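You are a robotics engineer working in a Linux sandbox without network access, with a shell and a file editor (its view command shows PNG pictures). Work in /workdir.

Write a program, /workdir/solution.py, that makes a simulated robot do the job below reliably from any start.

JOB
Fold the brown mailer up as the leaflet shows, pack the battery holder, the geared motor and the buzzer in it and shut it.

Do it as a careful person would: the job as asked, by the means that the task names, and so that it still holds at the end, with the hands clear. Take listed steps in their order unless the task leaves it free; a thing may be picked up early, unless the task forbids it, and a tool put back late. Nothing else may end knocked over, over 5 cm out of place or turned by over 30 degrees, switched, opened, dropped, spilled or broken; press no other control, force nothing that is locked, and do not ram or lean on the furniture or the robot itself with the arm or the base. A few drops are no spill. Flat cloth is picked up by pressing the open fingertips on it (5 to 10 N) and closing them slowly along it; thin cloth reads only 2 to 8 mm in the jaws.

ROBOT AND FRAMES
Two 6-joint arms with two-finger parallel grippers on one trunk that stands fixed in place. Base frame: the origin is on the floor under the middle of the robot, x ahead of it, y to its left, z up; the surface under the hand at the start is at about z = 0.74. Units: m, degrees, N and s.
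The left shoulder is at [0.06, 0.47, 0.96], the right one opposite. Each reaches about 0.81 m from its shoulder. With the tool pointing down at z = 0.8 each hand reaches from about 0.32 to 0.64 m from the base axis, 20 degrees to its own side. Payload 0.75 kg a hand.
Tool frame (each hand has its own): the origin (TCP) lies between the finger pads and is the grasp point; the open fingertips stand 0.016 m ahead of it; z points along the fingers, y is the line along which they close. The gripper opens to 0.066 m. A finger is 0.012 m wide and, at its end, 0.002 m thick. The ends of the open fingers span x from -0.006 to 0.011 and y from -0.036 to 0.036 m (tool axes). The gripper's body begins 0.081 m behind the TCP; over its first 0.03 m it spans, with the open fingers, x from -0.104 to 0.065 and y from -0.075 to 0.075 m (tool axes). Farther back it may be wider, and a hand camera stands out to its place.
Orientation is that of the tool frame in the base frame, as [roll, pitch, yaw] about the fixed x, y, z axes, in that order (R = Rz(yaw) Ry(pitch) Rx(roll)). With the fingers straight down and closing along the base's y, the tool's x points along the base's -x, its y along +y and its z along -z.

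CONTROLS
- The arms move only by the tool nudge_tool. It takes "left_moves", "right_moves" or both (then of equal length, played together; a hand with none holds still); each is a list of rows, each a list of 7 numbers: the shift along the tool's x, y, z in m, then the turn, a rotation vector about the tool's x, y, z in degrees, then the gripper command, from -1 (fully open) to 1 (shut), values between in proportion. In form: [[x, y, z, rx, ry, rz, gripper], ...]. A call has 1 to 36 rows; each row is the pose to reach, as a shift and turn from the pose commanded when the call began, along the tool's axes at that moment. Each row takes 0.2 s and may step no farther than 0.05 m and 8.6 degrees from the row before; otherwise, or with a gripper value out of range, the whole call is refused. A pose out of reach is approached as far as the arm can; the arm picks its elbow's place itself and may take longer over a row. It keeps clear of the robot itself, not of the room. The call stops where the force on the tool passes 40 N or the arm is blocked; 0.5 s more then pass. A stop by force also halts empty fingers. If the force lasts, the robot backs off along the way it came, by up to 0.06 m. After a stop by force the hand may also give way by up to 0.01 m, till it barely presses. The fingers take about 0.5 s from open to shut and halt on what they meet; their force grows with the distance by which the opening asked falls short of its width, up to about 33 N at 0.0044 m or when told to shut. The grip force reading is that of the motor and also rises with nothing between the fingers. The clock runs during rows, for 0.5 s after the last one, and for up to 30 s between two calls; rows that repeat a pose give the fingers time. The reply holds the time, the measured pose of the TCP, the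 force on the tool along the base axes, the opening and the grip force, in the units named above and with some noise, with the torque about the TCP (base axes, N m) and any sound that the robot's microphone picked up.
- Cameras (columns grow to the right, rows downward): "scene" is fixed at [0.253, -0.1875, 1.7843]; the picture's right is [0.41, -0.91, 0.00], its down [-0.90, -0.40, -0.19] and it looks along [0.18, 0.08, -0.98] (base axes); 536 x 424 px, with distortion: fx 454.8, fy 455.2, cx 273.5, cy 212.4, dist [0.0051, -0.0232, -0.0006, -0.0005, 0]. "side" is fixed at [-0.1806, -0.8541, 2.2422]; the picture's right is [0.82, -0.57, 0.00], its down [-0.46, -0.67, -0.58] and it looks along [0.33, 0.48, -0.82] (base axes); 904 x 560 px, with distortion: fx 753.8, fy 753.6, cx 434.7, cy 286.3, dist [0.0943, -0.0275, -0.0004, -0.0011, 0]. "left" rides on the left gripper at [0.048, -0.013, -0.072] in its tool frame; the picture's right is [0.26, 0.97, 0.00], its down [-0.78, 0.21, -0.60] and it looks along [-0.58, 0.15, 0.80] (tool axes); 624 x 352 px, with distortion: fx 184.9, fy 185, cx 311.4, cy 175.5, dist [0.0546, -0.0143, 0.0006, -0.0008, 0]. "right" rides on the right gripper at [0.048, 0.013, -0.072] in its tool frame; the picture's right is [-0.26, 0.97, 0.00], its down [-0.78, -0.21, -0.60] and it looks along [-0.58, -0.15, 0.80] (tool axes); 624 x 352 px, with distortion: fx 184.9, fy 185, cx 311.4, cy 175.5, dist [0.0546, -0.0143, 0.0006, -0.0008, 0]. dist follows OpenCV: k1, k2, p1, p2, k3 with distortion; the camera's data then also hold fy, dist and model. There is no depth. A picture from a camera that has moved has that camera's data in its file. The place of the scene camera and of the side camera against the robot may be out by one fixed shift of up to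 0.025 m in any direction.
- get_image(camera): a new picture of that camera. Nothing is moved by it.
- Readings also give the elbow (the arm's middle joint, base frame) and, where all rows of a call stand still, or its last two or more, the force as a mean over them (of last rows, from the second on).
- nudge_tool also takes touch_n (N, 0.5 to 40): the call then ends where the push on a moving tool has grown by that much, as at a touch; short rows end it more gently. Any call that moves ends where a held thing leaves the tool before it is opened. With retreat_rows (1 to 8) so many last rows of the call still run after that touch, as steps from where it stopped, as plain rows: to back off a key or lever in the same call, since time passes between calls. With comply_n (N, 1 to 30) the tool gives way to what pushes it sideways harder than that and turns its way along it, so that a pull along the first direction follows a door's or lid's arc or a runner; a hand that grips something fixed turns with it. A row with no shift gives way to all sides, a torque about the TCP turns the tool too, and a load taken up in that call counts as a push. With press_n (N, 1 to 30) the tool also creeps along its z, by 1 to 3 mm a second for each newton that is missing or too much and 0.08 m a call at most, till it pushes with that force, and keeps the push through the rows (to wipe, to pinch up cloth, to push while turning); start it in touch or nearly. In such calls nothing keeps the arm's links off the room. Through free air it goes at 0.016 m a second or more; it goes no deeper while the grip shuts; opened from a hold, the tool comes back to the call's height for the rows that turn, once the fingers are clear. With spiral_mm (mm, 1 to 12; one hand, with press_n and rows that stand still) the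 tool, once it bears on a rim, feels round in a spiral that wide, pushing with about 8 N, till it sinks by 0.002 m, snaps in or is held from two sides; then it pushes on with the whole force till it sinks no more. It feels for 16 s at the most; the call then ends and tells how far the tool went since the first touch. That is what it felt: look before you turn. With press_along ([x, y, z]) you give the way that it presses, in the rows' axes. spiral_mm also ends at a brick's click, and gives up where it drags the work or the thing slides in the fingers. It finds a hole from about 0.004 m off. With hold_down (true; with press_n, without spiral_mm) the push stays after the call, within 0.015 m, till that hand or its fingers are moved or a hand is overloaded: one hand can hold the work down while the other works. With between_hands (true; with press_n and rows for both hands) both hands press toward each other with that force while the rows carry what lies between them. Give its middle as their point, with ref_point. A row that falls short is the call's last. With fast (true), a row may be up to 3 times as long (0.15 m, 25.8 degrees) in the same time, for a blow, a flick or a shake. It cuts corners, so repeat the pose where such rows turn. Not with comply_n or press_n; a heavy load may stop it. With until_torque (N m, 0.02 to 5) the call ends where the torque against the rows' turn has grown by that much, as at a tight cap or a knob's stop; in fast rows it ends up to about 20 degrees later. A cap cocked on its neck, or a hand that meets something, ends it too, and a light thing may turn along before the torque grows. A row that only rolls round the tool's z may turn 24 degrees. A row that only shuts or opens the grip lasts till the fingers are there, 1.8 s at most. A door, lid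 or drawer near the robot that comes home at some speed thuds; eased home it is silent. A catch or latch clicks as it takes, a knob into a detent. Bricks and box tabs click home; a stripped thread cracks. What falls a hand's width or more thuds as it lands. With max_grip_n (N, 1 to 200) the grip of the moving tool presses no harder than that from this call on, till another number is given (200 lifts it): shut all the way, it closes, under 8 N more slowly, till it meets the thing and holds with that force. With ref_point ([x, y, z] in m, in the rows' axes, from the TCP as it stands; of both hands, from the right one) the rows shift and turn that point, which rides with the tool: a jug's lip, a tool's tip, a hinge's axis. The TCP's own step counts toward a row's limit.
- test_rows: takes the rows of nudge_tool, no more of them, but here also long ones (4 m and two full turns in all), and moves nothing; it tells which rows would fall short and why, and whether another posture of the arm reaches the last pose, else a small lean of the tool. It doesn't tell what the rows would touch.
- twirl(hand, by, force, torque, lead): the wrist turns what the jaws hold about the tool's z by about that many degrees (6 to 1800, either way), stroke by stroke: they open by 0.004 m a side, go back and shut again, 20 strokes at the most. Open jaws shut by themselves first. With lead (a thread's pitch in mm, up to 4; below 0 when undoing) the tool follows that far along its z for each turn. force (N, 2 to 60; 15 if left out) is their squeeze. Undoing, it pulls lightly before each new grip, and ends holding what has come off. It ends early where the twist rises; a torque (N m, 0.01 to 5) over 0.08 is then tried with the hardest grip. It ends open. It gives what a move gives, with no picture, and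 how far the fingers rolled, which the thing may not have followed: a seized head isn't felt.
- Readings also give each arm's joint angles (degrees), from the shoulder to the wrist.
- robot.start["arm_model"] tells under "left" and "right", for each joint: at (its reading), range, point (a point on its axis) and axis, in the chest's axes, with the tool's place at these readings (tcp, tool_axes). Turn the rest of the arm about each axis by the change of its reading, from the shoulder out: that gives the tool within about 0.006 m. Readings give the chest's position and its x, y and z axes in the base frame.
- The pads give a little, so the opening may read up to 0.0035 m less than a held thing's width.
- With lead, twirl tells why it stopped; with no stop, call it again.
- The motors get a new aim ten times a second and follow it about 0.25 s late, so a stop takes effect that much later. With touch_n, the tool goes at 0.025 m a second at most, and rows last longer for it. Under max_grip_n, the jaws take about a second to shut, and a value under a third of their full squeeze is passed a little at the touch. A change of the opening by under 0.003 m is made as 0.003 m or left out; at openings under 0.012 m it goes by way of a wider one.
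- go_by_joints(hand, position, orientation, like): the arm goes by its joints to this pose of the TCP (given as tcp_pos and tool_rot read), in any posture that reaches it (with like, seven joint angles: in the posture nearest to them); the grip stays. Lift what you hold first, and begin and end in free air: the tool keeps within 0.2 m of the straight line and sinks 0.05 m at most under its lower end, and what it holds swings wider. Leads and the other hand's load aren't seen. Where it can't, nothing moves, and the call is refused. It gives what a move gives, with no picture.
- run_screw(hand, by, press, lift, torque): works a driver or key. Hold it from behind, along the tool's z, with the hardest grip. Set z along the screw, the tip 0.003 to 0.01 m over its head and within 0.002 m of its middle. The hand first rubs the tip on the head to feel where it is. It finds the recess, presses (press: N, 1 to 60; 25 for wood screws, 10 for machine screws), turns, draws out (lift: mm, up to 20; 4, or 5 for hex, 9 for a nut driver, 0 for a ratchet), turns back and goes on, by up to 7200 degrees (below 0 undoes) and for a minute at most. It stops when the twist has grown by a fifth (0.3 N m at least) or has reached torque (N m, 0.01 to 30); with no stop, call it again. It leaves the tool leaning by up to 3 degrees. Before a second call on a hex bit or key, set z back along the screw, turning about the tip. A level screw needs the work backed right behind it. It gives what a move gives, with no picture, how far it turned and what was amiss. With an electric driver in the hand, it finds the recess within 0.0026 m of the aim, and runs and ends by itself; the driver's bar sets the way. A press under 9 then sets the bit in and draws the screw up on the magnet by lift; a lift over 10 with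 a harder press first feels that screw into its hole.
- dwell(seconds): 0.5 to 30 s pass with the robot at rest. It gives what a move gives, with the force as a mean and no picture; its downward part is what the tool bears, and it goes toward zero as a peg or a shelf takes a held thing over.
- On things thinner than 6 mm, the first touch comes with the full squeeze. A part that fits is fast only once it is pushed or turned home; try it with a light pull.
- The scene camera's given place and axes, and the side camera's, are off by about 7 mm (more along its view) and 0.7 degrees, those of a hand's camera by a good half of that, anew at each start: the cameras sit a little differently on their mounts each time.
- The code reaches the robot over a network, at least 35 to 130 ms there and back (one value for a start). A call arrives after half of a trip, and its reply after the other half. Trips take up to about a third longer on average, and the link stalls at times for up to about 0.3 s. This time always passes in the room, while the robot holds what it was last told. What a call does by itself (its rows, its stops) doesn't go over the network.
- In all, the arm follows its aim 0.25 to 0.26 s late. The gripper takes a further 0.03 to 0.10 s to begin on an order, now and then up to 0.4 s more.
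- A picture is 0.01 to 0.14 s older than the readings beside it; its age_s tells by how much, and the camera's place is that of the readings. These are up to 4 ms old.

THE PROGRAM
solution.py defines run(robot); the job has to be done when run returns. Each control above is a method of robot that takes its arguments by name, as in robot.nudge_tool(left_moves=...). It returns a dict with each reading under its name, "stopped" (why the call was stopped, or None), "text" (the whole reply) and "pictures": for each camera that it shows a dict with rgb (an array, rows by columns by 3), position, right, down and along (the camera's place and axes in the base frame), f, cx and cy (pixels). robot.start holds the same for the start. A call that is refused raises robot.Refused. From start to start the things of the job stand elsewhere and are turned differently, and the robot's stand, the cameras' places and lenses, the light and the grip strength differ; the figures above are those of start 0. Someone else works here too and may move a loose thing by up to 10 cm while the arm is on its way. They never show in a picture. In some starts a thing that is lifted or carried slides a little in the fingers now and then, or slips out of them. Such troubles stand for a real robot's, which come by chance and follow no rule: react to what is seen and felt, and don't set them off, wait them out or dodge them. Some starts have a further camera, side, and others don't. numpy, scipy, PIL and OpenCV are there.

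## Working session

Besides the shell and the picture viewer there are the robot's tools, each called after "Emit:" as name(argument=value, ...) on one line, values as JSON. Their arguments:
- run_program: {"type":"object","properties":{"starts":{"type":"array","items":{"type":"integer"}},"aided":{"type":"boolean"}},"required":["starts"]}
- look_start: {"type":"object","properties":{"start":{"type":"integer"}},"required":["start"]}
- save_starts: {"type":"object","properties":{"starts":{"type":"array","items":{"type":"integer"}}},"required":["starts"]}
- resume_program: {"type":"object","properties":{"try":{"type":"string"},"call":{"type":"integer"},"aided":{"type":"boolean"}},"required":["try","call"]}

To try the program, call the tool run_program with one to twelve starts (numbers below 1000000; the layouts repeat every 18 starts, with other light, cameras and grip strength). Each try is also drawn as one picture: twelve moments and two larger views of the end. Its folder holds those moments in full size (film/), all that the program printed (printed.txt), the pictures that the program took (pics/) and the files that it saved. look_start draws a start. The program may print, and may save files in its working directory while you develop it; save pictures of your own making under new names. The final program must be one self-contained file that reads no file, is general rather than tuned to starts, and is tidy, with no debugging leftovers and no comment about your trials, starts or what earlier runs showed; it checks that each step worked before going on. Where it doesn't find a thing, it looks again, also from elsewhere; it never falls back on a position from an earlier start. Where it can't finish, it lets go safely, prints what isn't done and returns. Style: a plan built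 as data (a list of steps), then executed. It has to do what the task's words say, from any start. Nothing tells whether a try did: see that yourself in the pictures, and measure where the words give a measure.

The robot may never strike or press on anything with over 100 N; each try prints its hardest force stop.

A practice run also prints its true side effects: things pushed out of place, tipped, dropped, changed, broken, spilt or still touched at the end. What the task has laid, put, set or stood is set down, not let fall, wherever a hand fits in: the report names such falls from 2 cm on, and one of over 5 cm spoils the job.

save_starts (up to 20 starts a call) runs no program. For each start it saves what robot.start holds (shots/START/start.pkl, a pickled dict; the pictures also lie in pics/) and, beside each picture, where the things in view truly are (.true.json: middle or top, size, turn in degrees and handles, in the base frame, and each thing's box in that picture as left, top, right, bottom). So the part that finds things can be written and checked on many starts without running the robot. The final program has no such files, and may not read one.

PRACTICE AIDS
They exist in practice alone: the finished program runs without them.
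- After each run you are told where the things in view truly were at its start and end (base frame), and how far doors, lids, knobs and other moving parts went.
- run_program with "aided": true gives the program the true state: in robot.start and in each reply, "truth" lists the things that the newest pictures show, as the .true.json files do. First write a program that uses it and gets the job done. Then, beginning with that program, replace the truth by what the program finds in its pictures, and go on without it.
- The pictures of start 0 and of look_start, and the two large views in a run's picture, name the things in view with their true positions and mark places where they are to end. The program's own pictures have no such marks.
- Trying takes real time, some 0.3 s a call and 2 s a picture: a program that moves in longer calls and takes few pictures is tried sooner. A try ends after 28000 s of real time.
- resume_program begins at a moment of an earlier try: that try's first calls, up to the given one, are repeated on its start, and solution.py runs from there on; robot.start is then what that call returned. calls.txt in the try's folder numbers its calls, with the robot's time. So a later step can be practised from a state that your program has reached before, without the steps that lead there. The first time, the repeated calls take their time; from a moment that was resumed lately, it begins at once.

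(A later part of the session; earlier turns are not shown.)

```bash
cd /workdir && cat src/80_pack.py src/90_run.py
```

```text
# ---------------------------------------------------------------- packing

SLOT_PITCH, SLOT_Y, OVER_WALLS = 0.042, -0.006, 0.1
FLOOR = Grid((-0.08, -0.05), (0.081, 0.055), 0.002)


def gripping(place, height, width=0.0):
    """The fingertips across a thing at this place, the tool leaning a little so that its camera clears the lid."""
    T = place @ pose(ry(np.radians(172)) @ rz(np.pi), height * EZ) @ pose(p=-TIP)
    return Stop(T, width, np.zeros(6))


def contents(rig):
    """The points of the box's floor at which the scene camera shows something other than card."""
    view = rig.look('scene')
    uv = view.project(apply(rig.B, np.dstack([FLOOR.points, np.full(FLOOR.shape, 0.015)])))
    return FLOOR.points[sample(view.brown * ramp(view.yellow, 0.2, 0.14), uv) < 0.5]


def holds_more(rig):
    return rig.contents is not None and (len(contents(rig)) - len(rig.contents)) * FLOOR.cell ** 2 > 0.022 ** 2


def free_slot(rig, hand):
    """The X at which a thing has most room; the hand's own end of the box is filled first."""
    def clearance(X):
        return np.linalg.norm((rig.contents - [X, SLOT_Y]) * [1, 0.3], axis=1).min(initial=0.025)

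    return max(OWN[hand] * np.linspace(SLOT_PITCH, -SLOT_PITCH, 43), key=clearance)


def pack(rig, name):
    """Picks a thing up across its width and sets it down on the box's floor, lengthwise from front to back."""
    def either_way(hand, place):
        ways = [place @ pose(rz(yaw), [thing.spot, 0, 0]) for yaw in (0, np.pi)]
        easiest = rz(-OWN[hand] * np.radians(120)) @ (place[:3, 3] - SHOULDER[hand])
        return max(ways, key=lambda T: T[:3, 0] @ easiest)

    def ease(points):
        gaps = [np.linalg.norm(points - there, axis=1) - 0.08 for there in neighbours(rig, name).values()]
        return np.min([handiness(rig.B, points), *gaps], 0)

    def above(height, hand, place):
        if ease(place[None, :2, 3])[0] < -0.01:
            raise Trouble(f'the {name} lies awkwardly')
        return gripping(either_way(hand, place), height)

    def over(X, Y=SLOT_Y):
        return rig.B @ pose(rz(np.pi / 2), [X, Y, 0])

    def beside(hand):
        places = [over(0.27 * OWN[hand], Y) for Y in np.linspace(SLOT_Y, 0.05, 6)]
        return max(places, key=lambda T: min(margin(rig, T[:3, 3]), 0.04))

    thing, rig.contents = THINGS[name], contents(rig)
    if name not in rig.things:
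        find_things(rig, [name])
    for _ in range(3):
        if ease(rig.things[name][None, :2, 3])[0] < 0:
            rearrange(rig, name, lambda spots: np.minimum(ease(spots) + 0.01, 0.035))
    for height in (0.075, 0.035):
        hand = hover_over(rig, name, partial(above, height))
    place, carry = either_way(hand, rig.things.pop(name)), partial(rig.carry, hand, thickness=thing.width)
    rig.go(hand, gripping(place, 0.03, OPEN), 0.02)
    rig.settle(hand)
    rig.go(hand, gripping(place, 0.005, thing.width + 0.024), 0.006)
    carry([gripping(place, 0.005)] * 4, 0.01, max_grip_n=25)
    carry([gripping(place, 0.028), gripping(beside(hand), 0.033)], 0.015)
    confirm(rig, OTHER[hand])
    goal = over(free_slot(rig, hand))
    carry([gripping(over(0.15 * OWN[hand]), OVER_WALLS), gripping(goal, OVER_WALLS)], 0.015)
    rig.settle(hand, 0.0015)
    carry(gripping(goal, 0.03), 0.012)
    carry(gripping(goal, 0.0085), 0.005)
    width = min(rig.arms[hand].width + 0.007, OPEN)
    rig.leave(hand, [gripping(goal, 0.0085, width)] * 3)
    rig.leave(hand, gripping(goal, OVER_WALLS, width), 0.012)
    rig.fly({hand: [gripping(over(0.27 * OWN[hand]), OVER_WALLS, OPEN), post(rig, hand, EX), post(rig, hand)]})


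# ---------------------------------------------------------------- the lid

def fold_wing(rig, hand):
    def at(angle, force=0, gap=0.0, out=0.0):
        give = force * np.interp(angle, [0, 20, 50, 90, 150], [0, 3, 2.5, 0, -2])
        angles = {'back': 90, 'lid': lean + give, 'right wing': angle}
        return stop(hand, rig.B, outside('right wing', angles, 0.133, 0.183, finger_gap(angle) + gap) + out * EX,
                    way(182 - 0.08 * angle, 25), push=force * frames(angles)['right wing'][:3, 2])

    def along_front(B):
        return [post(rig, holder, EX), on_front(holder, B, 0.16, 70, 0.04, 0.12, 78),
                on_front(holder, B, 0, 84, 0.04, 0.105, 80)]

    holder = OTHER[hand]
    hold = partial(on_front, holder, X=0.012, dip=80)
    rig.fly({holder: along_front(rig.B), hand: post(rig, hand)})
    take_front(rig, holder, hold, 200)
    rig.go(holder, [hold(rig.B, lift=0.004), hold(rig.bench, lift=0.004), hold(rig.bench), hold(rig.bench, force=18)],
           0.008)
    rig.B = rig.bench
    confirm(rig, hand)
    lean = lid_lean(rig)
    sweep_flap(rig, hand, f'{hand} wing', at, 4)
    leave_front(rig, holder, hold, rig.bench)
    rig.fly({holder: along_front(rig.bench)[::-1]})
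    watch(rig)


def lid_lean(rig):
    return rig.angles['back'] + rig.angles['lid'] - 90


def on_cover(name, lid, tuck, X, Y):
    return outside(name, {'back': 90, 'lid': lid, 'tuck': tuck}, X, Y)


def fold_tuck(rig):
    """Presses the tuck's edge down with the back of a finger, along the upright lid."""
    def at(lid, tuck, force=0.0, up=0.0, out=0.0):
        down = np.array([0, sind(16), -cosd(16)])
        along, across = sind(19) * down - cosd(19) * EX, cosd(19) * down + sind(19) * EX
        tip = on_cover('tuck', lean + lid, tuck, 0.068, TUCK_END) + [out, 0, up] + 0.036 * along - 0.018 * across
        return stop(hand, rig.B, tip, along, np.cross(down, EX), push=force * down)

    hand, lean, first = lid_hand(rig), lid_lean(rig), rig.angles['tuck']
    rig.fly({hand: at(0, first, up=0.02, out=0.13)})
    confirm(rig, *HANDS)
    lean, first = lid_lean(rig), rig.angles['tuck']
    rig.fly({hand: at(0, first, up=0.015)})
    rig.expect({'tuck': 62})
    rig.go(hand, [at(0, first), at(2, first + 3, 8)], 0.005)
    rig.go(hand, [at(np.interp(tuck, [15, 35], [2, 9]), tuck, np.interp(tuck, [25, 70], [11, 5.5]))
                  for tuck in np.linspace(first, 112, 13)[1:]], 0.006)
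    rig.wait(1)
    rig.leave(hand, [at(5, 80, 2), at(0, 50), at(0, 50, up=0.03), at(0, 50, up=0.03, out=0.16)])
    watch(rig)


def shut_lid(rig):
    """Pinches the tuck toward the lid, steers it in behind the front wall, and presses the lid home."""
    def ridge(lid, tuck, force=0, gap=0.0, back=0.0, X=0.04):
        P, Q = on_cover('lid', lid, tuck, X, TUCK_Y - 0.031), on_cover('tuck', lid, tuck, X, TUCK_Y + 0.031)
        into, skew = np.cross(unit(P - Q), EX), np.interp(lid + tuck / 2, [30, 66, 113], [58, 45, 15])
        return stop(hand, rig.B, (P + Q) / 2 - back * into, cosd(skew) * into - sind(skew) * EX, EX,
                    min(np.linalg.norm(P - Q) + gap, OPEN), push=-force * EZ)

    def on_top(lid, force=0, up=0.0):
        tip = on_cover('lid', lid, 0, 0.04, TUCK_Y - 0.031) + up * EZ
        return stop(hand, rig.B, tip, inward(75) + 0.2 * EY, EX, 0.06, EY, -force * EZ)

    hand, lean, first = lid_hand(rig), lid_lean(rig), rig.angles['tuck']
    if on_cover('tuck', lean, first, 0, TUCK_END)[2] > WALL_HEIGHT - 0.004:
        rig.fly({hand: [ridge(lean, first, gap=1, back=0.05, X=X) for X in (0.2, 0.14)]})
        confirm(rig, OTHER[hand])
        rig.fly({hand: ridge(lean, first, gap=1, back=0.035)})
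        rig.go(hand, [ridge(lean, first, gap=1), ridge(lean + 3, first + 5, 2)], 0.008)
        rig.expect({'lid': 90, 'tuck': 88})
        pinched = min(lean + 8, 50)
        rig.go(hand, [ridge(pinched, tuck, 5) for tuck in (80, 92, 104, 116)], 0.005)
        rig.go(hand, [ridge(lid, 116, 4) for lid in np.linspace(pinched, 70, 10)[1:]], 0.006)
        rig.leave(hand, [ridge(72, 100, 3), on_top(76, 4)], 0.006)
    else:
        rig.fly({hand: [post(rig, hand, EX), on_top(lean, up=0.06)]})
        confirm(rig, OTHER[hand])
        rig.expect({'lid': 90, 'tuck': 88})
        rig.go(hand, on_top(lean))
    rig.go(hand, [on_top(83, 5), on_top(90, 6), on_top(91, 18)], 0.005)
    rig.wait(30)
    rig.leave(hand, [on_top(90), on_top(90, up=0.1)], 0.01)
    rig.wait(5)
    watch(rig)


# ---------------------------------------------------------------- the plan

Step = namedtuple('Step', 'what act done')
TRIES = 6


def folded(least, *creases):
    return lambda rig: not rig.unsure and all(rig.angles[name] >= least for name in creases)


def build_plan():
    return [
        Step('find the mailer', survey, lambda rig: rig.B is not None),
        Step('choose where to work', choose_stations, lambda rig: rig.bench is not None),
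        Step('make room for folding', make_room, lambda rig: not in_the_way(rig)),
        Step('turn the blank sideways', turn_blank, lies_sideways),
        Step('pry the tuck up', pry_tuck, folded(6, 'tuck')),
        Step('raise the back wall', raise_back, folded(38, 'back')),
        Step('fold the front wall up', fold_front, folded(74, 'front')),
        Step('turn the box back', carry_to_bench, lambda rig: close(rig.B, rig.bench, 0.025, 8)),
        Step('fold the back wall up', fold_back, folded(74, 'back')),
        *(Step(f'fold the {hand} ears in', partial(fold_ears, hand=hand),
               folded(EAR_FOLDED, f'{hand} front ear', f'{hand} back ear')) for hand in ('right', 'left')),
        *(Step(f'fold the {hand} side and lock it', partial(fold_side, hand=hand),
               lambda rig, hand=hand: f'{hand} inner' in rig.locked) for hand in ('right', 'left')),
        *(Step(f'pack the {name}', partial(pack, name=name), holds_more) for name in THINGS),
        *(Step(f'fold the {hand} wing', partial(fold_wing, hand=hand), folded(80, f'{hand} wing'))
          for hand in ('right', 'left')),
        Step('fold the tuck', fold_tuck, folded(42, 'tuck')),
        Step('shut the lid', shut_lid, folded(84, 'lid'))]


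def withdraw(rig):
    """Lets go, and draws both hands out of the work and aside."""
    def backed_off(arm):
        back = -0.06 * arm.tool()[:3, 2]
        return arm.shifted([max(back[0], 0), *back[1:]])

    def lifted(arm):
        T = arm.tool(arm.aim)
        inboard = max(0, radius(arm.hand, T[:3, 3] - HAND * T[:3, 2]) - 0.5)
        return arm.shifted([0, -1.5 * inboard * OWN[arm.hand], max(0, TABLE + 0.24 - T[2, 3])])

    def outboard(arm):
        return arm.shifted([0, -OWN[arm.hand] * max(0, 0.32 + OWN[arm.hand] * arm.tool()[1, 3]), 0])

    try:
        rig.retrace()
    except Trouble:
        with suppress(Trouble):
            rig.both({hand: [arm.shifted(np.zeros(3), min(arm.width + 0.025, OPEN))] * 3
                      for hand, arm in rig.arms.items()})
    for move, arm in product((backed_off, lifted, outboard), rig.arms.values()):
        with suppress(Trouble):
            rig.fly({arm.hand: move(arm)})
    with suppress(Trouble):
        stand_aside(rig)


def execute(rig, plan):
    """Runs the steps in order, each until its check holds. Returns those that are not done."""
    for i, step in enumerate(plan):
        for _ in range(TRIES):
            try:
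                step.act(rig)
            except Trouble as trouble:
                print(f'{step.what}: {trouble}')
                withdraw(rig)
                if rig.B is not None:
                    with suppress(Trouble):
                        watch(rig)
            if step.done(rig):
                break
        else:
            return plan[i:]
    return []


def run(robot):
    rig = Rig(robot)
    undone = execute(rig, build_plan())
    withdraw(rig)
    print('Not done: ' + '; '.join(step.what for step in undone) if undone else 'The mailer is packed and shut.')
```

Emit:
run_program(starts=[70,71,72,73,74,75,76,77], aided=true)

```text
start 70: the program ran to its end; ended at 1193 s after 449 calls; force stops 0; side effects: none; picture: runs/077_start70/film.png
truly, at the start (base frame, m): brown mailer middle [0.32, -0.094, 0.741], turned -108.0 degrees; battery holder middle [0.427, 0.283, 0.749], turned -163.0 degrees; brown mailer inside top [0.323, -0.096, 0.743], turned -108.0 degrees; geared motor middle [0.38, -0.404, 0.749], turned -116.0 degrees; buzzer middle [0.417, -0.324, 0.748], turned 146.0 degrees; brown mailer right lid wing middle [0.459, -0.259, 0.741], turned to 0.0 degrees (shut 90.0, open 0.0); brown mailer right back ear middle [0.368, -0.238, 0.741], turned to 0.0 degrees (shut 90.0, open 0.0); brown mailer left front ear middle [0.271, 0.05, 0.741], turned to -0.0 degrees (shut 90.0, open 0.0); brown mailer left outer wall middle [0.361, 0.031, 0.741], turned to -0.0 degrees (shut 90.0, open 0.0); brown mailer front wall middle [0.232, -0.065, 0.741], turned to 0.0 degrees (shut 90.0, open 0.0); brown mailer left wall top middle [0.373, 0.067, 0.741], turned to 0.0 degrees (shut 90.0, open 0.0); brown mailer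 left inner wall middle [0.385, 0.102, 0.741], turned to 0.0 degrees (shut 90.0, open 0.0); brown mailer right inner wall middle [0.254, -0.29, 0.741], turned to 0.0 degrees (shut 90.0, open 0.0); brown mailer right wall top middle [0.266, -0.256, 0.741], turned to 0.0 degrees (shut 90.0, open 0.0); brown mailer left back ear middle [0.445, -0.008, 0.741], turned to 0.0 degrees (shut 90.0, open 0.0); brown mailer right outer wall middle [0.278, -0.22, 0.741], turned to -0.0 degrees (shut 90.0, open 0.0)
truly, at the end (base frame, m): brown mailer middle [0.369, -0.001, 0.741], turned -91.0 degrees; battery holder middle [0.365, 0.043, 0.752], turned 178.0 degrees; brown mailer inside top [0.373, -0.001, 0.743], turned -91.0 degrees; geared motor middle [0.366, -0.047, 0.752], turned 0.0 degrees; buzzer middle [0.358, -0.006, 0.751], turned -174.0 degrees
truly, parts that move: brown mailer right lid wing turns from 90 (shut) to 0 (open) degrees: 0 at the start, 0 to 154.9 on the way, 92.7 at the end; brown mailer right back ear turns from 90 (shut) to 0 (open) degrees: 0 at the start, -13.2 to 151.7 on the way, 89.5 at the end; brown mailer left front ear turns from 90 (shut) to 0 (open) degrees: -0 at the start, -27.9 to 161.5 on the way, 89.5 at the end; brown mailer left outer wall turns from 90 (shut) to 0 (open) degrees: -0 at the start, -0 to 90.4 on the way, 89.6 at the end; brown mailer front wall turns from 90 (shut) to 0 (open) degrees: 0 at the start, 0 to 146.9 on the way, 89.2 at the end; brown mailer left wall top turns from 90 (shut) to 0 (open) degrees: 0 at the start, 0 to 99.3 on the way, 91.2 at the end; brown mailer left inner wall turns from 90 (shut) to 0 (open) degrees: 0 at the start, 0 to 105.3 on the way, 88.2 at the end; brown mailer right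 inner wall turns from 90 (shut) to 0 (open) degrees: 0 at the start, 0 to 100.3 on the way, 89.1 at the end
done

start 71: the program ran to its end; ended at 1177 s after 444 calls; force stops 0; side effects: none; picture: runs/077_start71/film.png
truly, at the start (base frame, m): brown mailer middle [0.341, -0.014, 0.741], turned -65.0 degrees; battery holder middle [0.377, 0.341, 0.749], turned -18.0 degrees; brown mailer inside top [0.344, -0.013, 0.743], turned -65.0 degrees; geared motor middle [0.48, -0.381, 0.749], turned 14.0 degrees; buzzer middle [0.583, -0.15, 0.748], turned -78.0 degrees; brown mailer left outer wall middle [0.285, 0.106, 0.741], turned to -0.0 degrees (shut 90.0, open 0.0); brown mailer left back ear middle [0.373, 0.134, 0.741], turned to 0.0 degrees (shut 90.0, open 0.0); brown mailer left wall top middle [0.27, 0.14, 0.741], turned to 0.0 degrees (shut 90.0, open 0.0); brown mailer left inner wall middle [0.254, 0.174, 0.741], turned to 0.0 degrees (shut 90.0, open 0.0); brown mailer back wall middle [0.425, 0.025, 0.741], turned to -0.0 degrees (shut 90.0, open 0.0); brown mailer left front ear middle [0.207, 0.058, 0.741], turned to -0.0 degrees (shut 90.0, open 0.0); brown mailer left lid wing middle [0.462, 0.165, 0.741], turned to 0.0 degrees (shut 90.0, open 0.0); brown mailer right front ear middle [0.308, -0.163, 0.741], turned to -0.0 degrees (shut 90.0, open 0.0); brown mailer front wall middle [0.256, -0.053, 0.741], turned to 0.0 degrees (shut 90.0, open 0.0); brown mailer lid middle [0.508, 0.063, 0.741], turned to -0.0 degrees (shut 90.0, open 0.0); brown mailer right outer wall middle [0.396, -0.135, 0.741], turned to -0.0 degrees (shut 90.0, open 0.0)
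truly, at the end (base frame, m): brown mailer middle [0.372, 0.003, 0.741], turned -91.0 degrees; battery holder middle [0.368, 0.048, 0.752], turned 177.0 degrees; brown mailer inside top [0.376, 0.003, 0.743], turned -91.0 degrees; geared motor middle [0.36, -0.052, 0.752], turned -179.0 degrees; buzzer middle [0.364, -0.008, 0.751], turned -2.0 degrees
truly, parts that move: brown mailer left outer wall turns from 90 (shut) to 0 (open) degrees: -0 at the start, -0.3 to 90.4 on the way, 89.6 at the end; brown mailer left back ear turns from 90 (shut) to 0 (open) degrees: 0 at the start, -11.4 to 150.4 on the way, 89.5 at the end; brown mailer left wall top turns from 90 (shut) to 0 (open) degrees: 0 at the start, 0 to 100 on the way, 91.7 at the end; brown mailer left inner wall turns from 90 (shut) to 0 (open) degrees: 0 at the start, 0 to 100.2 on the way, 87.7 at the end; brown mailer back wall turns from 90 (shut) to 0 (open) degrees: -0 at the start, -0 to 100.1 on the way, 91.1 at the end; brown mailer left front ear turns from 90 (shut) to 0 (open) degrees: -0 at the start, -23.9 to 160 on the way, 89.5 at the end; brown mailer left lid wing turns from 90 (shut) to 0 (open) degrees: 0 at the start, 0 to 156.4 on the way, 93.7 at the end; brown mailer right front ear turns from 90 (shut) to 0 (open) degrees: -0 at the start, -23.9 to 157.5 on the way, 89.5 at the end
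done

start 72: the program ran to its end; ended at 1301 s after 499 calls; force stops 0; side effects: none; picture: runs/077_start72/film.png
truly, at the start (base frame, m): brown mailer middle [0.363, -0.165, 0.741], turned -105.0 degrees; battery holder middle [0.364, 0.275, 0.749], turned 40.0 degrees; brown mailer inside top [0.367, -0.166, 0.743], turned -105.0 degrees; geared motor middle [0.429, -0.391, 0.749], turned -167.0 degrees; buzzer middle [0.492, -0.462, 0.748], turned -21.0 degrees; brown mailer left front ear middle [0.305, -0.024, 0.741], turned to -0.0 degrees (shut 90.0, open 0.0); brown mailer front wall middle [0.273, -0.141, 0.741], turned to 0.0 degrees (shut 90.0, open 0.0); brown mailer left outer wall middle [0.396, -0.036, 0.741], turned to -0.0 degrees (shut 90.0, open 0.0); brown mailer left wall top middle [0.406, 0.0, 0.741], turned to 0.0 degrees (shut 90.0, open 0.0); brown mailer left inner wall middle [0.415, 0.035, 0.741], turned to 0.0 degrees (shut 90.0, open 0.0); brown mailer left back ear middle [0.482, -0.07, 0.741], turned to 0.0 degrees (shut 90.0, open 0.0); brown mailer right front ear middle [0.244, -0.259, 0.741], turned to -0.0 degrees (shut 90.0, open 0.0); brown mailer back wall middle [0.453, -0.188, 0.741], turned to -0.0 degrees (shut 90.0, open 0.0); brown mailer right inner wall middle [0.311, -0.365, 0.741], turned to 0.0 degrees (shut 90.0, open 0.0); brown mailer right back ear middle [0.421, -0.305, 0.741], turned to 0.0 degrees (shut 90.0, open 0.0); brown mailer right wall top middle [0.32, -0.329, 0.741], turned to 0.0 degrees (shut 90.0, open 0.0)
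truly, at the end (base frame, m): brown mailer middle [0.364, -0.004, 0.741], turned -91.0 degrees; battery holder middle [0.362, 0.042, 0.752], turned -1.0 degrees; brown mailer inside top [0.368, -0.004, 0.743], turned -91.0 degrees; geared motor middle [0.363, -0.049, 0.752], turned -1.0 degrees; buzzer middle [0.36, -0.008, 0.751], turned 178.0 degrees
truly, parts that move: brown mailer left front ear turns from 90 (shut) to 0 (open) degrees: -0 at the start, -27.9 to 164.1 on the way, 89.5 at the end; brown mailer front wall turns from 90 (shut) to 0 (open) degrees: 0 at the start, 0 to 147 on the way, 89.2 at the end; brown mailer left outer wall turns from 90 (shut) to 0 (open) degrees: -0 at the start, -0.1 to 90.5 on the way, 89.6 at the end; brown mailer left wall top turns from 90 (shut) to 0 (open) degrees: 0 at the start, 0 to 99.4 on the way, 90.1 at the end; brown mailer left inner wall turns from 90 (shut) to 0 (open) degrees: 0 at the start, 0 to 107.3 on the way, 89.3 at the end; brown mailer left back ear turns from 90 (shut) to 0 (open) degrees: 0 at the start, -13.9 to 151.4 on the way, 89.5 at the end; brown mailer right front ear turns from 90 (shut) to 0 (open) degrees: -0 at the start, -27.9 to 160 on the way, 89.5 at the end; brown mailer back wall turns from 90 (shut) to 0 (open) degrees: -0 at the start, -0 to 101.4 on the way, 91.1 at the end
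done

start 73: the program ran to its end; ended at 1203 s after 453 calls; force stops 0; side effects: none; picture: runs/077_start73/film.png
truly, at the start (base frame, m): brown mailer middle [0.433, -0.152, 0.741], turned -132.0 degrees; battery holder middle [0.513, 0.189, 0.749], turned 51.0 degrees; brown mailer inside top [0.436, -0.154, 0.743], turned -132.0 degrees; geared motor middle [0.265, -0.38, 0.749], turned -34.0 degrees; buzzer middle [0.427, -0.444, 0.748], turned 134.0 degrees; brown mailer front wall middle [0.364, -0.09, 0.741], turned to 0.0 degrees (shut 90.0, open 0.0); brown mailer right front ear middle [0.284, -0.181, 0.741], turned to -0.0 degrees (shut 90.0, open 0.0); brown mailer left front ear middle [0.446, 0.0, 0.741], turned to -0.0 degrees (shut 90.0, open 0.0); brown mailer right outer wall middle [0.345, -0.25, 0.741], turned to -0.0 degrees (shut 90.0, open 0.0); brown mailer left outer wall middle [0.522, -0.053, 0.741], turned to -0.0 degrees (shut 90.0, open 0.0); brown mailer right wall top middle [0.32, -0.278, 0.741], turned to 0.0 degrees (shut 90.0, open 0.0); brown mailer left wall top middle [0.547, -0.025, 0.741], turned to 0.0 degrees (shut 90.0, open 0.0); brown mailer right lid wing middle [0.496, -0.359, 0.741], turned to 0.0 degrees (shut 90.0, open 0.0); brown mailer right inner wall middle [0.296, -0.306, 0.741], turned to 0.0 degrees (shut 90.0, open 0.0); brown mailer left inner wall middle [0.571, 0.002, 0.741], turned to 0.0 degrees (shut 90.0, open 0.0); brown mailer right back ear middle [0.421, -0.303, 0.741], turned to 0.0 degrees (shut 90.0, open 0.0)
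truly, at the end (base frame, m): brown mailer middle [0.368, -0.003, 0.741], turned -89.0 degrees; battery holder middle [0.364, 0.036, 0.752], turned 1.0 degrees; brown mailer inside top [0.372, -0.003, 0.743], turned -89.0 degrees; buzzer middle [0.36, -0.014, 0.751], turned 180.0 degrees
truly, parts that move: brown mailer front wall turns from 90 (shut) to 0 (open) degrees: 0 at the start, 0 to 145.2 on the way, 89.2 at the end; brown mailer right front ear turns from 90 (shut) to 0 (open) degrees: -0 at the start, -24.3 to 162.3 on the way, 89.5 at the end; brown mailer left front ear turns from 90 (shut) to 0 (open) degrees: -0 at the start, -24.3 to 159.3 on the way, 89.5 at the end; brown mailer right outer wall turns from 90 (shut) to 0 (open) degrees: -0 at the start, -0.3 to 90.5 on the way, 89.6 at the end; brown mailer left outer wall turns from 90 (shut) to 0 (open) degrees: -0 at the start, -0 to 90.5 on the way, 89.6 at the end; brown mailer right wall top turns from 90 (shut) to 0 (open) degrees: 0 at the start, 0 to 98.8 on the way, 92 at the end; brown mailer left wall top turns from 90 (shut) to 0 (open) degrees: 0 at the start, 0 to 99.2 on the way, 93.6 at the end; brown mailer right lid wing turns from 90 (shut) to 0 (open) degrees: 0 at the start, 0 to 142.1 on the way, 89.1 at the end
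done

start 74: the program ran to its end; ended at 1206 s after 460 calls; force stops 0; side effects: none; picture: runs/077_start74/film.png
truly, at the start (base frame, m): brown mailer middle [0.313, -0.122, 0.741], turned -86.0 degrees; battery holder middle [0.471, 0.183, 0.749], turned 49.0 degrees; brown mailer inside top [0.317, -0.122, 0.743], turned -86.0 degrees; geared motor middle [0.493, -0.514, 0.749], turned -24.0 degrees; buzzer middle [0.276, -0.432, 0.748], turned -98.0 degrees; brown mailer left outer wall middle [0.304, 0.01, 0.741], turned to -0.0 degrees (shut 90.0, open 0.0); brown mailer left wall top middle [0.301, 0.047, 0.741], turned to 0.0 degrees (shut 90.0, open 0.0); brown mailer left front ear middle [0.213, -0.008, 0.741], turned to -0.0 degrees (shut 90.0, open 0.0); brown mailer left inner wall middle [0.299, 0.084, 0.741], turned to 0.0 degrees (shut 90.0, open 0.0); brown mailer left back ear middle [0.396, 0.005, 0.741], turned to 0.0 degrees (shut 90.0, open 0.0); brown mailer front wall middle [0.221, -0.129, 0.741], turned to 0.0 degrees (shut 90.0, open 0.0); brown mailer right inner wall middle [0.328, -0.328, 0.741], turned to 0.0 degrees (shut 90.0, open 0.0); brown mailer back wall middle [0.406, -0.116, 0.741], turned to -0.0 degrees (shut 90.0, open 0.0); brown mailer right wall top middle [0.325, -0.292, 0.741], turned to 0.0 degrees (shut 90.0, open 0.0); brown mailer right outer wall middle [0.323, -0.254, 0.741], turned to -0.0 degrees (shut 90.0, open 0.0); brown mailer left lid wing middle [0.49, 0.003, 0.741], turned to 0.0 degrees (shut 90.0, open 0.0)
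truly, at the end (base frame, m): brown mailer middle [0.373, -0.002, 0.741], turned -91.0 degrees; battery holder middle [0.371, 0.045, 0.752], turned 0.0 degrees; brown mailer inside top [0.377, -0.003, 0.743], turned -91.0 degrees; geared motor middle [0.36, -0.044, 0.752], turned 180.0 degrees; buzzer middle [0.363, -0.002, 0.751], turned 6.0 degrees
truly, parts that move: brown mailer left outer wall turns from 90 (shut) to 0 (open) degrees: -0 at the start, -0.1 to 90.4 on the way, 89.6 at the end; brown mailer left wall top turns from 90 (shut) to 0 (open) degrees: 0 at the start, 0 to 99.4 on the way, 90 at the end; brown mailer left front ear turns from 90 (shut) to 0 (open) degrees: -0 at the start, -22.9 to 159 on the way, 89.5 at the end; brown mailer left inner wall turns from 90 (shut) to 0 (open) degrees: 0 at the start, 0 to 101.9 on the way, 89.4 at the end; brown mailer left back ear turns from 90 (shut) to 0 (open) degrees: 0 at the start, -11.5 to 152.3 on the way, 89.5 at the end; brown mailer front wall turns from 90 (shut) to 0 (open) degrees: 0 at the start, 0 to 144.7 on the way, 89.2 at the end; brown mailer right inner wall turns from 90 (shut) to 0 (open) degrees: 0 at the start, 0 to 103.7 on the way, 86 at the end; brown mailer back wall turns from 90 (shut) to 0 (open) degrees: -0 at the start, -0 to 101.2 on the way, 91.1 at the end
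done

start 75: the program ran to its end; ended at 1204 s after 446 calls; force stops 0; side effects: none; picture: runs/077_start75/film.png
truly, at the start (base frame, m): brown mailer middle [0.284, 0.008, 0.741], turned -112.0 degrees; battery holder middle [0.346, 0.39, 0.749], turned 79.0 degrees; brown mailer inside top [0.288, 0.006, 0.743], turned -112.0 degrees; geared motor middle [0.382, -0.286, 0.749], turned 140.0 degrees; buzzer middle [0.38, -0.401, 0.748], turned 24.0 degrees; brown mailer left outer wall middle [0.333, 0.131, 0.741], turned to -0.0 degrees (shut 90.0, open 0.0); brown mailer left wall top middle [0.347, 0.166, 0.741], turned to 0.0 degrees (shut 90.0, open 0.0); brown mailer left back ear middle [0.414, 0.087, 0.741], turned to 0.0 degrees (shut 90.0, open 0.0); brown mailer left inner wall middle [0.36, 0.2, 0.741], turned to 0.0 degrees (shut 90.0, open 0.0); brown mailer right lid wing middle [0.415, -0.165, 0.741], turned to 0.0 degrees (shut 90.0, open 0.0); brown mailer left front ear middle [0.244, 0.154, 0.741], turned to -0.0 degrees (shut 90.0, open 0.0); brown mailer right back ear middle [0.325, -0.139, 0.741], turned to 0.0 degrees (shut 90.0, open 0.0); brown mailer back wall middle [0.371, -0.027, 0.741], turned to -0.0 degrees (shut 90.0, open 0.0); brown mailer front wall middle [0.198, 0.042, 0.741], turned to 0.0 degrees (shut 90.0, open 0.0); brown mailer right wall top middle [0.222, -0.15, 0.741], turned to 0.0 degrees (shut 90.0, open 0.0); brown mailer right outer wall middle [0.236, -0.116, 0.741], turned to -0.0 degrees (shut 90.0, open 0.0)
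truly, at the end (base frame, m): brown mailer middle [0.369, -0.001, 0.741], turned -91.0 degrees; battery holder middle [0.366, 0.041, 0.752], turned -3.0 degrees; brown mailer inside top [0.373, -0.001, 0.743], turned -91.0 degrees; geared motor middle [0.357, -0.052, 0.752], turned -180.0 degrees; buzzer middle [0.364, -0.01, 0.751], turned -176.0 degrees
truly, parts that move: brown mailer left outer wall turns from 90 (shut) to 0 (open) degrees: -0 at the start, -0 to 90.4 on the way, 89.6 at the end; brown mailer left wall top turns from 90 (shut) to 0 (open) degrees: 0 at the start, 0 to 99.3 on the way, 93.5 at the end; brown mailer left back ear turns from 90 (shut) to 0 (open) degrees: 0 at the start, -12.9 to 152.3 on the way, 89.5 at the end; brown mailer left inner wall turns from 90 (shut) to 0 (open) degrees: 0 at the start, 0 to 105.6 on the way, 85.9 at the end; brown mailer right lid wing turns from 90 (shut) to 0 (open) degrees: 0 at the start, 0 to 150.5 on the way, 90 at the end; brown mailer left front ear turns from 90 (shut) to 0 (open) degrees: -0 at the start, -27.3 to 159.1 on the way, 89.5 at the end; brown mailer right back ear turns from 90 (shut) to 0 (open) degrees: 0 at the start, -12.9 to 151.8 on the way, 89.5 at the end; brown mailer back wall turns from 90 (shut) to 0 (open) degrees: -0 at the start, -0 to 101.3 on the way, 91.1 at the end
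done

start 76: the program ran to its end; ended at 1032 s after 455 calls; force stops 0; side effects: none; picture: runs/077_start76/film.png
truly, at the start (base frame, m): brown mailer middle [0.419, 0.112, 0.741], turned -49.0 degrees; battery holder middle [0.301, 0.464, 0.749], turned -82.0 degrees; brown mailer inside top [0.422, 0.115, 0.743], turned -49.0 degrees; geared motor middle [0.551, -0.252, 0.749], turned 146.0 degrees; buzzer middle [0.479, -0.16, 0.748], turned -127.0 degrees; brown mailer left outer wall middle [0.332, 0.212, 0.741], turned to -0.0 degrees (shut 90.0, open 0.0); brown mailer left wall top middle [0.308, 0.241, 0.741], turned to 0.0 degrees (shut 90.0, open 0.0); brown mailer left back ear middle [0.409, 0.264, 0.741], turned to 0.0 degrees (shut 90.0, open 0.0); brown mailer left inner wall middle [0.284, 0.268, 0.741], turned to 0.0 degrees (shut 90.0, open 0.0); brown mailer left front ear middle [0.271, 0.144, 0.741], turned to -0.0 degrees (shut 90.0, open 0.0); brown mailer back wall middle [0.49, 0.173, 0.741], turned to -0.0 degrees (shut 90.0, open 0.0); brown mailer front wall middle [0.349, 0.052, 0.741], turned to 0.0 degrees (shut 90.0, open 0.0); brown mailer left lid wing middle [0.485, 0.318, 0.741], turned to 0.0 degrees (shut 90.0, open 0.0); brown mailer lid middle [0.559, 0.233, 0.741], turned to -0.0 degrees (shut 90.0, open 0.0); brown mailer right back ear middle [0.568, 0.081, 0.741], turned to 0.0 degrees (shut 90.0, open 0.0); brown mailer right outer wall middle [0.506, 0.012, 0.741], turned to -0.0 degrees (shut 90.0, open 0.0)
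truly, at the end (base frame, m): brown mailer middle [0.409, 0.021, 0.741], turned -82.0 degrees; battery holder middle [0.394, 0.063, 0.752], turned -172.0 degrees; brown mailer inside top [0.413, 0.021, 0.743], turned -82.0 degrees; geared motor middle [0.638, -0.41, 0.749], turned 143.0 degrees; buzzer middle [0.57, -0.279, 0.748], turned -128.0 degrees
truly, parts that move: brown mailer left outer wall turns from 90 (shut) to 0 (open) degrees: -0 at the start, -0.1 to 90.4 on the way, 89.6 at the end; brown mailer left wall top turns from 90 (shut) to 0 (open) degrees: 0 at the start, 0 to 99.3 on the way, 89.9 at the end; brown mailer left back ear turns from 90 (shut) to 0 (open) degrees: 0 at the start, -12.7 to 150.9 on the way, 89.5 at the end; brown mailer left inner wall turns from 90 (shut) to 0 (open) degrees: 0 at the start, 0 to 106.6 on the way, 89.5 at the end; brown mailer left front ear turns from 90 (shut) to 0 (open) degrees: -0 at the start, -27.9 to 160.5 on the way, 89.5 at the end; brown mailer back wall turns from 90 (shut) to 0 (open) degrees: -0 at the start, -0 to 101.1 on the way, 89.4 at the end; brown mailer front wall turns from 90 (shut) to 0 (open) degrees: 0 at the start, 0 to 146.9 on the way, 90.2 at the end; brown mailer left lid wing turns from 90 (shut) to 0 (open) degrees: 0 at the start, 0 to 1.5 on the way, 1.3 at the end
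pack the geared motor: there is no room for the buzzer
pack the geared motor: there is no room for the buzzer
pack the geared motor: there is no room for the buzzer
pack the geared motor: there is no room for the buzzer
pack the geared motor: there is no room for the buzzer
pack the geared motor: there is no room for the buzzer
Not done: pack the geared motor

start 77: the program ran to its end; ended at 1190 s after 453 calls; force stops 0; side effects: none; picture: runs/077_start77/film.png
truly, at the start (base frame, m): brown mailer middle [0.351, 0.044, 0.741], turned -70.0 degrees; battery holder middle [0.271, 0.313, 0.749], turned -135.0 degrees; brown mailer inside top [0.355, 0.045, 0.743], turned -70.0 degrees; geared motor middle [0.678, -0.192, 0.749], turned -45.0 degrees; buzzer middle [0.479, -0.227, 0.748], turned 157.0 degrees; brown mailer left outer wall middle [0.305, 0.168, 0.741], turned to -0.0 degrees (shut 90.0, open 0.0); brown mailer left wall top middle [0.291, 0.203, 0.741], turned to 0.0 degrees (shut 90.0, open 0.0); brown mailer left back ear middle [0.394, 0.189, 0.741], turned to 0.0 degrees (shut 90.0, open 0.0); brown mailer left front ear middle [0.223, 0.125, 0.741], turned to -0.0 degrees (shut 90.0, open 0.0); brown mailer left inner wall middle [0.279, 0.237, 0.741], turned to 0.0 degrees (shut 90.0, open 0.0); brown mailer back wall middle [0.438, 0.076, 0.741], turned to -0.0 degrees (shut 90.0, open 0.0); brown mailer front wall middle [0.264, 0.011, 0.741], turned to 0.0 degrees (shut 90.0, open 0.0); brown mailer left lid wing middle [0.485, 0.213, 0.741], turned to 0.0 degrees (shut 90.0, open 0.0); brown mailer right front ear middle [0.307, -0.102, 0.741], turned to -0.0 degrees (shut 90.0, open 0.0); brown mailer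 lid middle [0.524, 0.108, 0.741], turned to -0.0 degrees (shut 90.0, open 0.0); brown mailer right wall top middle [0.41, -0.116, 0.741], turned to 0.0 degrees (shut 90.0, open 0.0)
truly, at the end (base frame, m): brown mailer middle [0.368, -0.004, 0.741], turned -91.0 degrees; battery holder middle [0.363, 0.042, 0.752], turned 178.0 degrees; brown mailer inside top [0.372, -0.004, 0.743], turned -91.0 degrees; geared motor middle [0.367, -0.049, 0.752], turned 0.0 degrees; buzzer middle [0.363, -0.008, 0.751], turned -180.0 degrees
truly, parts that move: brown mailer left outer wall turns from 90 (shut) to 0 (open) degrees: -0 at the start, -0.1 to 90.4 on the way, 89.6 at the end; brown mailer left wall top turns from 90 (shut) to 0 (open) degrees: 0 at the start, 0 to 99.9 on the way, 87.4 at the end; brown mailer left back ear turns from 90 (shut) to 0 (open) degrees: 0 at the start, -12.3 to 149.3 on the way, 89.5 at the end; brown mailer left front ear turns from 90 (shut) to 0 (open) degrees: -0 at the start, -26.2 to 159.4 on the way, 89.5 at the end; brown mailer left inner wall turns from 90 (shut) to 0 (open) degrees: 0 at the start, 0 to 106 on the way, 92 at the end; brown mailer back wall turns from 90 (shut) to 0 (open) degrees: -0 at the start, -0 to 100.7 on the way, 91.1 at the end; brown mailer front wall turns from 90 (shut) to 0 (open) degrees: 0 at the start, 0 to 145.9 on the way, 89.2 at the end; brown mailer left lid wing turns from 90 (shut) to 0 (open) degrees: 0 at the start, 0 to 149.1 on the way, 89.2 at the end
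done
```

```bash
cd /workdir && cat runs/077_start76/log.txt | cut -c1-220 | head -120
```

```text
STEP 0 find the mailer call 0 t=0
   (0.421 0.114 -48.9) err(0.0 -0.0 -0.0) left [-0.2  0.6 -0.2  1.8 -0.3 -4.5] right [-0.   0.5  0.   0.5 -0.5 -2. ]
STEP 1 choose where to work call 41 t=91
   (0.420 -0.020 0.0) (0.410 0.020 -81.0) [[1.0, 0.0, 0.19], [0.84, 0.54, 0.27], [1.0, 0.0, 0.2], [-1.0, 0.0, -0.7]]
STEP 2 make room for folding call 41 t=91
 [44] battery holder 0.91 (0.302 0.463 -80.0) err(3.1 -0.9 1.9)
 [44] geared motor 0.89 (0.554 -0.250 150.0) err(-0.2 1.4 3.9)
 [44] buzzer 0.90 (0.483 -0.158 -125.0) err(0.3 1.5 1.9)
 [46] geared motor 0.90 (0.555 -0.249 150.0) err(-0.6 -0.6 3.9)
 [52] geared motor 0.90 (0.642 -0.406 145.0) err(0.1 -1.2 1.9)
 [54] buzzer 0.90 (0.484 -0.156 -135.0) err(-1.6 0.7 -8.1)
 [60] buzzer 0.91 (0.574 -0.276 -130.0) err(-0.6 0.5 -2.1)
STEP 3 turn the blank sideways call 60 t=130
 [62] turn_blank:1287 (0.421 0.114 -49.0) err(0.2 -0.0 -0.1) 257/263 
 [67] turn_blank:1290 (0.418 0.032 -20.5) err(0.7 -0.1 0.4) 497/536,497/535 
 [71] turn_blank:1287 (0.417 0.032 -20.6) err(-0.1 -0.5 0.3) 234/242 
 [76] turn_blank:1290 (0.421 -0.015 -5.7) err(0.4 -0.0 0.1) 458/495,461/496 
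 [80] turn_blank:1287 (0.420 -0.015 -5.8) err(-0.4 -0.7 0.1) 224/235 
 [85] turn_blank:1290 (0.421 -0.020 -1.1) err(-0.1 0.3 -0.2) 427/442 
 [89] turn_blank:1292 (0.422 -0.021 -1.0) err(0.1 -0.4 -0.1) 633/650 
STEP 4 pry the tuck up call 91 t=170
 [93] pry_tuck:1380 (0.421 -0.021 -1.2) err(-0.4 -0.7 -0.3) 370/377 
 [107] pry_tuck:1392 (0.419 -0.023 -1.0) err(-0.1 -0.4 -0.2) 512/528 
AGAIN 4 pry the tuck up call 109 t=209
 [111] pry_tuck:1380 (0.419 -0.023 -1.0) err(-0.4 -0.7 -0.2) 364/372 
 [126] pry_tuck:1392 (0.417 -0.033 -1.1) err(-0.5 -0.3 -0.2) 493/514,492/514 tuck=9(9)
STEP 5 raise the back wall call 128 t=249
 [130] raise_back:1402 (0.416 -0.033 -1.0) err(-1.3 -0.7 -0.1) 243/249 
 [133] raise_back:1402 (0.417 -0.033 -1.1) err(-1.0 -0.8 -0.2) 295/302 
 [144] raise_back:1414 (0.417 -0.033 -1.0) err(0.1 0.4 -0.1) 510/540 back=54(0) tuck=13(13)
STEP 6 fold the front wall up call 146 t=287
 [148] fold_front:1433 (0.415 -0.033 -1.1) err(-1.2 0.2 -0.2) 275/287 back=54(52)
 [153] fold_front:1438 (0.415 -0.032 -1.3) err(-1.6 0.1 -0.4) tilt6 226/254 front=9(0) back=45(48)
 [156] fold_front:1438 (0.415 -0.031 -1.8) err(-1.0 1.0 0.1) 365/387 front=11(12) back=50(48)
 [164] fold_front:1445 (0.415 -0.030 -2.2) err(-1.0 -0.4 -0.3) 338/403 front=88(88) LFE=0(-13) RFE=1(-13)
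STEP 7 turn the box back call 166 t=352
 [169] carry_to_bench:1453 (0.414 -0.030 -2.1) err(-1.5 -0.6 -0.3) 250/285 
 [179] carry_to_bench:1459 (0.411 0.019 -80.9) err(-0.5 0.1 -0.1) 507/558 
STEP 8 fold the back wall up call 181 t=382
 [184] fold_back:1473 (0.410 0.018 -81.0) err(0.2 -0.5 -0.1) 214/222 
 [187] fold_back:1473 (0.411 0.019 -80.9) err(-0.1 -0.4 0.0) 352/377 
 [195] fold_back:1481 (0.411 0.019 -80.8) err(0.8 0.0 0.1) 378/504 back=84(48)
STEP 9 fold the right ears in call 197 t=444
 [200] fold_ears:1512 (0.410 0.019 -80.8) err(0.8 -0.7 0.1) 148/226 
 [203] fold_ears:1512 (0.411 0.018 -80.7) err(0.1 -0.0 0.1) 218/300 
 [215] fold_ears:1517 (0.412 0.020 -80.8) err(-1.3 0.3 0.1) 274/551,455/540 back=76(48) RFE=96(-13) RBE=91(91)
STEP 10 fold the left ears in call 217 t=542
 [220] fold_ears:1512 (0.411 0.019 -80.7) err(-0.3 -0.4 0.2) 208/216 RFE=96(95)
 [223] fold_ears:1512 (0.412 0.019 -80.6) err(0.6 0.6 0.3) 314/344 
 [235] fold_ears:1517 (0.412 0.019 -80.7) err(-0.6 0.1 0.2) 560/645,554/644 back=73(48) LFE=99(96) LBE=91(90)
STEP 11 fold the right side and lock it call 237 t=640
 [240] fold_side:1616 (0.411 0.019 -80.8) err(-0.8 -0.1 0.1) 363/403 front=84(82) back=74(72)
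 [250] fold_side:1626 (0.409 0.020 -81.1) err(0.8 -0.4 -0.2) 349/393 front=90(89) RO=7(6) RT=0(3)
   [268] roll_side:1580<fold_side:1632: heard: click, click
 [276] fold_side:1636 (0.411 0.021 -80.5) err(1.8 0.6 0.3) 363/476 back=89(72) RO=90(90) RT=88(95) RI=92(85) RFE=90(90)
STEP 12 fold the left side and lock it call 278 t=755
 [281] fold_side:1616 (0.411 0.020 -80.4) err(2.3 0.6 0.4) 310/354 back=89(88) tuck=10(13)
 [291] fold_side:1626 (0.413 0.020 -80.8) err(2.2 0.5 0.0) 234/293 LO=8(6) LT=0(3) LI=0(3)
   [306] roll_side:1580<fold_side:1632: heard: click, click
 [314] fold_side:1636 (0.411 0.023 -81.6) err(-0.3 -0.4 0.3) 217/312,214/312 LO=90(90) LT=88(90) LI=92(90) LFE=90(90)
STEP 13 pack the battery holder call 316 t=856
 [317] covered 0
 [319] battery holder 0.92 (0.303 0.462 -80.0) err(4.2 -0.6 1.9)
 [325] battery holder 0.94 (0.341 0.463 -75.0) err(2.3 -1.3 -0.1)
 [327] battery holder 0.93 (0.340 0.462 -75.0) err(3.0 -2.5 -0.1)
 [329] battery holder 0.93 (0.340 0.462 -75.0) err(2.6 -1.9 -0.1)
 [334] pack:1707 (0.411 0.022 -81.8) err(-0.1 -0.7 0.1) 170/220 
 [343] covered 1960
STEP 14 pack the geared motor call 343 t=907
 [344] covered 1960
 [346] buzzer 0.90 (0.574 -0.276 -135.0) err(-1.3 0.6 -7.1)
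   TROUBLE [346] there is no room for the buzzer ['pack:1698', 'rearrange:1255', 'slide:1243']
 [357] watch:1310 (0.411 0.023 -81.7) err(0.4 -0.9 0.1) 225/316 
 [360] covered 1856
AGAIN 14 pack the geared motor call 360 t=925
 [361] covered 1872
 [363] buzzer 0.90 (0.575 -0.275 -135.0) err(-2.0 0.6 -7.1)
   TROUBLE [363] there is no room for the buzzer ['pack:1698', 'rearrange:1255', 'slide:1243']
 [374] watch:1310 (0.411 0.023 -81.8) err(0.2 -0.8 0.1) 220/313 
 [377] covered 1856
AGAIN 14 pack the geared motor call 377 t=944
 [378] covered 1864
 [380] buzzer 0.90 (0.574 -0.276 -135.0) err(-0.6 0.5 -7.1)
   TROUBLE [380] there is no room for the buzzer ['pack:1698', 'rearrange:1255', 'slide:1243']
 [391] watch:1310 (0.411 0.023 -81.7) err(0.0 -0.9 0.1) 216/309 
 [394] covered 1932
AGAIN 14 pack the geared motor call 394 t=962
 [395] covered 1900
 [397] buzzer 0.90 (0.574 -0.276 -135.0) err(-1.3 0.6 -7.1)
   TROUBLE [397] there is no room for the buzzer ['pack:1698', 'rearrange:1255', 'slide:1243']
 [408] watch:1310 (0.411 0.023 -81.7) err(0.4 -0.8 0.1) 236/309,233/310 
 [411] covered 1892
AGAIN 14 pack the geared motor call 411 t=981
 [412] covered 1936
 [414] buzzer 0.90 (0.575 -0.275 -130.0) err(-2.0 0.6 -2.1)
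   TROUBLE [414] there is no room for the buzzer ['pack:1698', 'rearrange:1255', 'slide:1243']
 [425] watch:1310 (0.411 0.023 -81.7) err(0.2 -0.9 0.1) 227/309,224/310 
 [428] covered 1908
AGAIN 14 pack the geared motor call 428 t=1000
 [429] covered 1932
 [431] buzzer 0.90 (0.574 -0.276 -130.0) err(-0.6 0.5 -2.1)
   TROUBLE [431] there is no room for the buzzer ['pack:1698', 'rearrange:1255', 'slide:1243']
 [442] watch:1310 (0.411 0.023 -81.7) err(0.4 -0.9 0.1) 237/310,238/312 
 [445] covered 1884
END ['pack the geared motor'] calls 455 t=1032 LBE=90 back=89 LW=1 LO=90 lid=0 LT=90 LI=90 LFE=90 RBE=90 front=90 tuck=13 RW=1 RO=90 RFE=90 RT=95 RI=85
```

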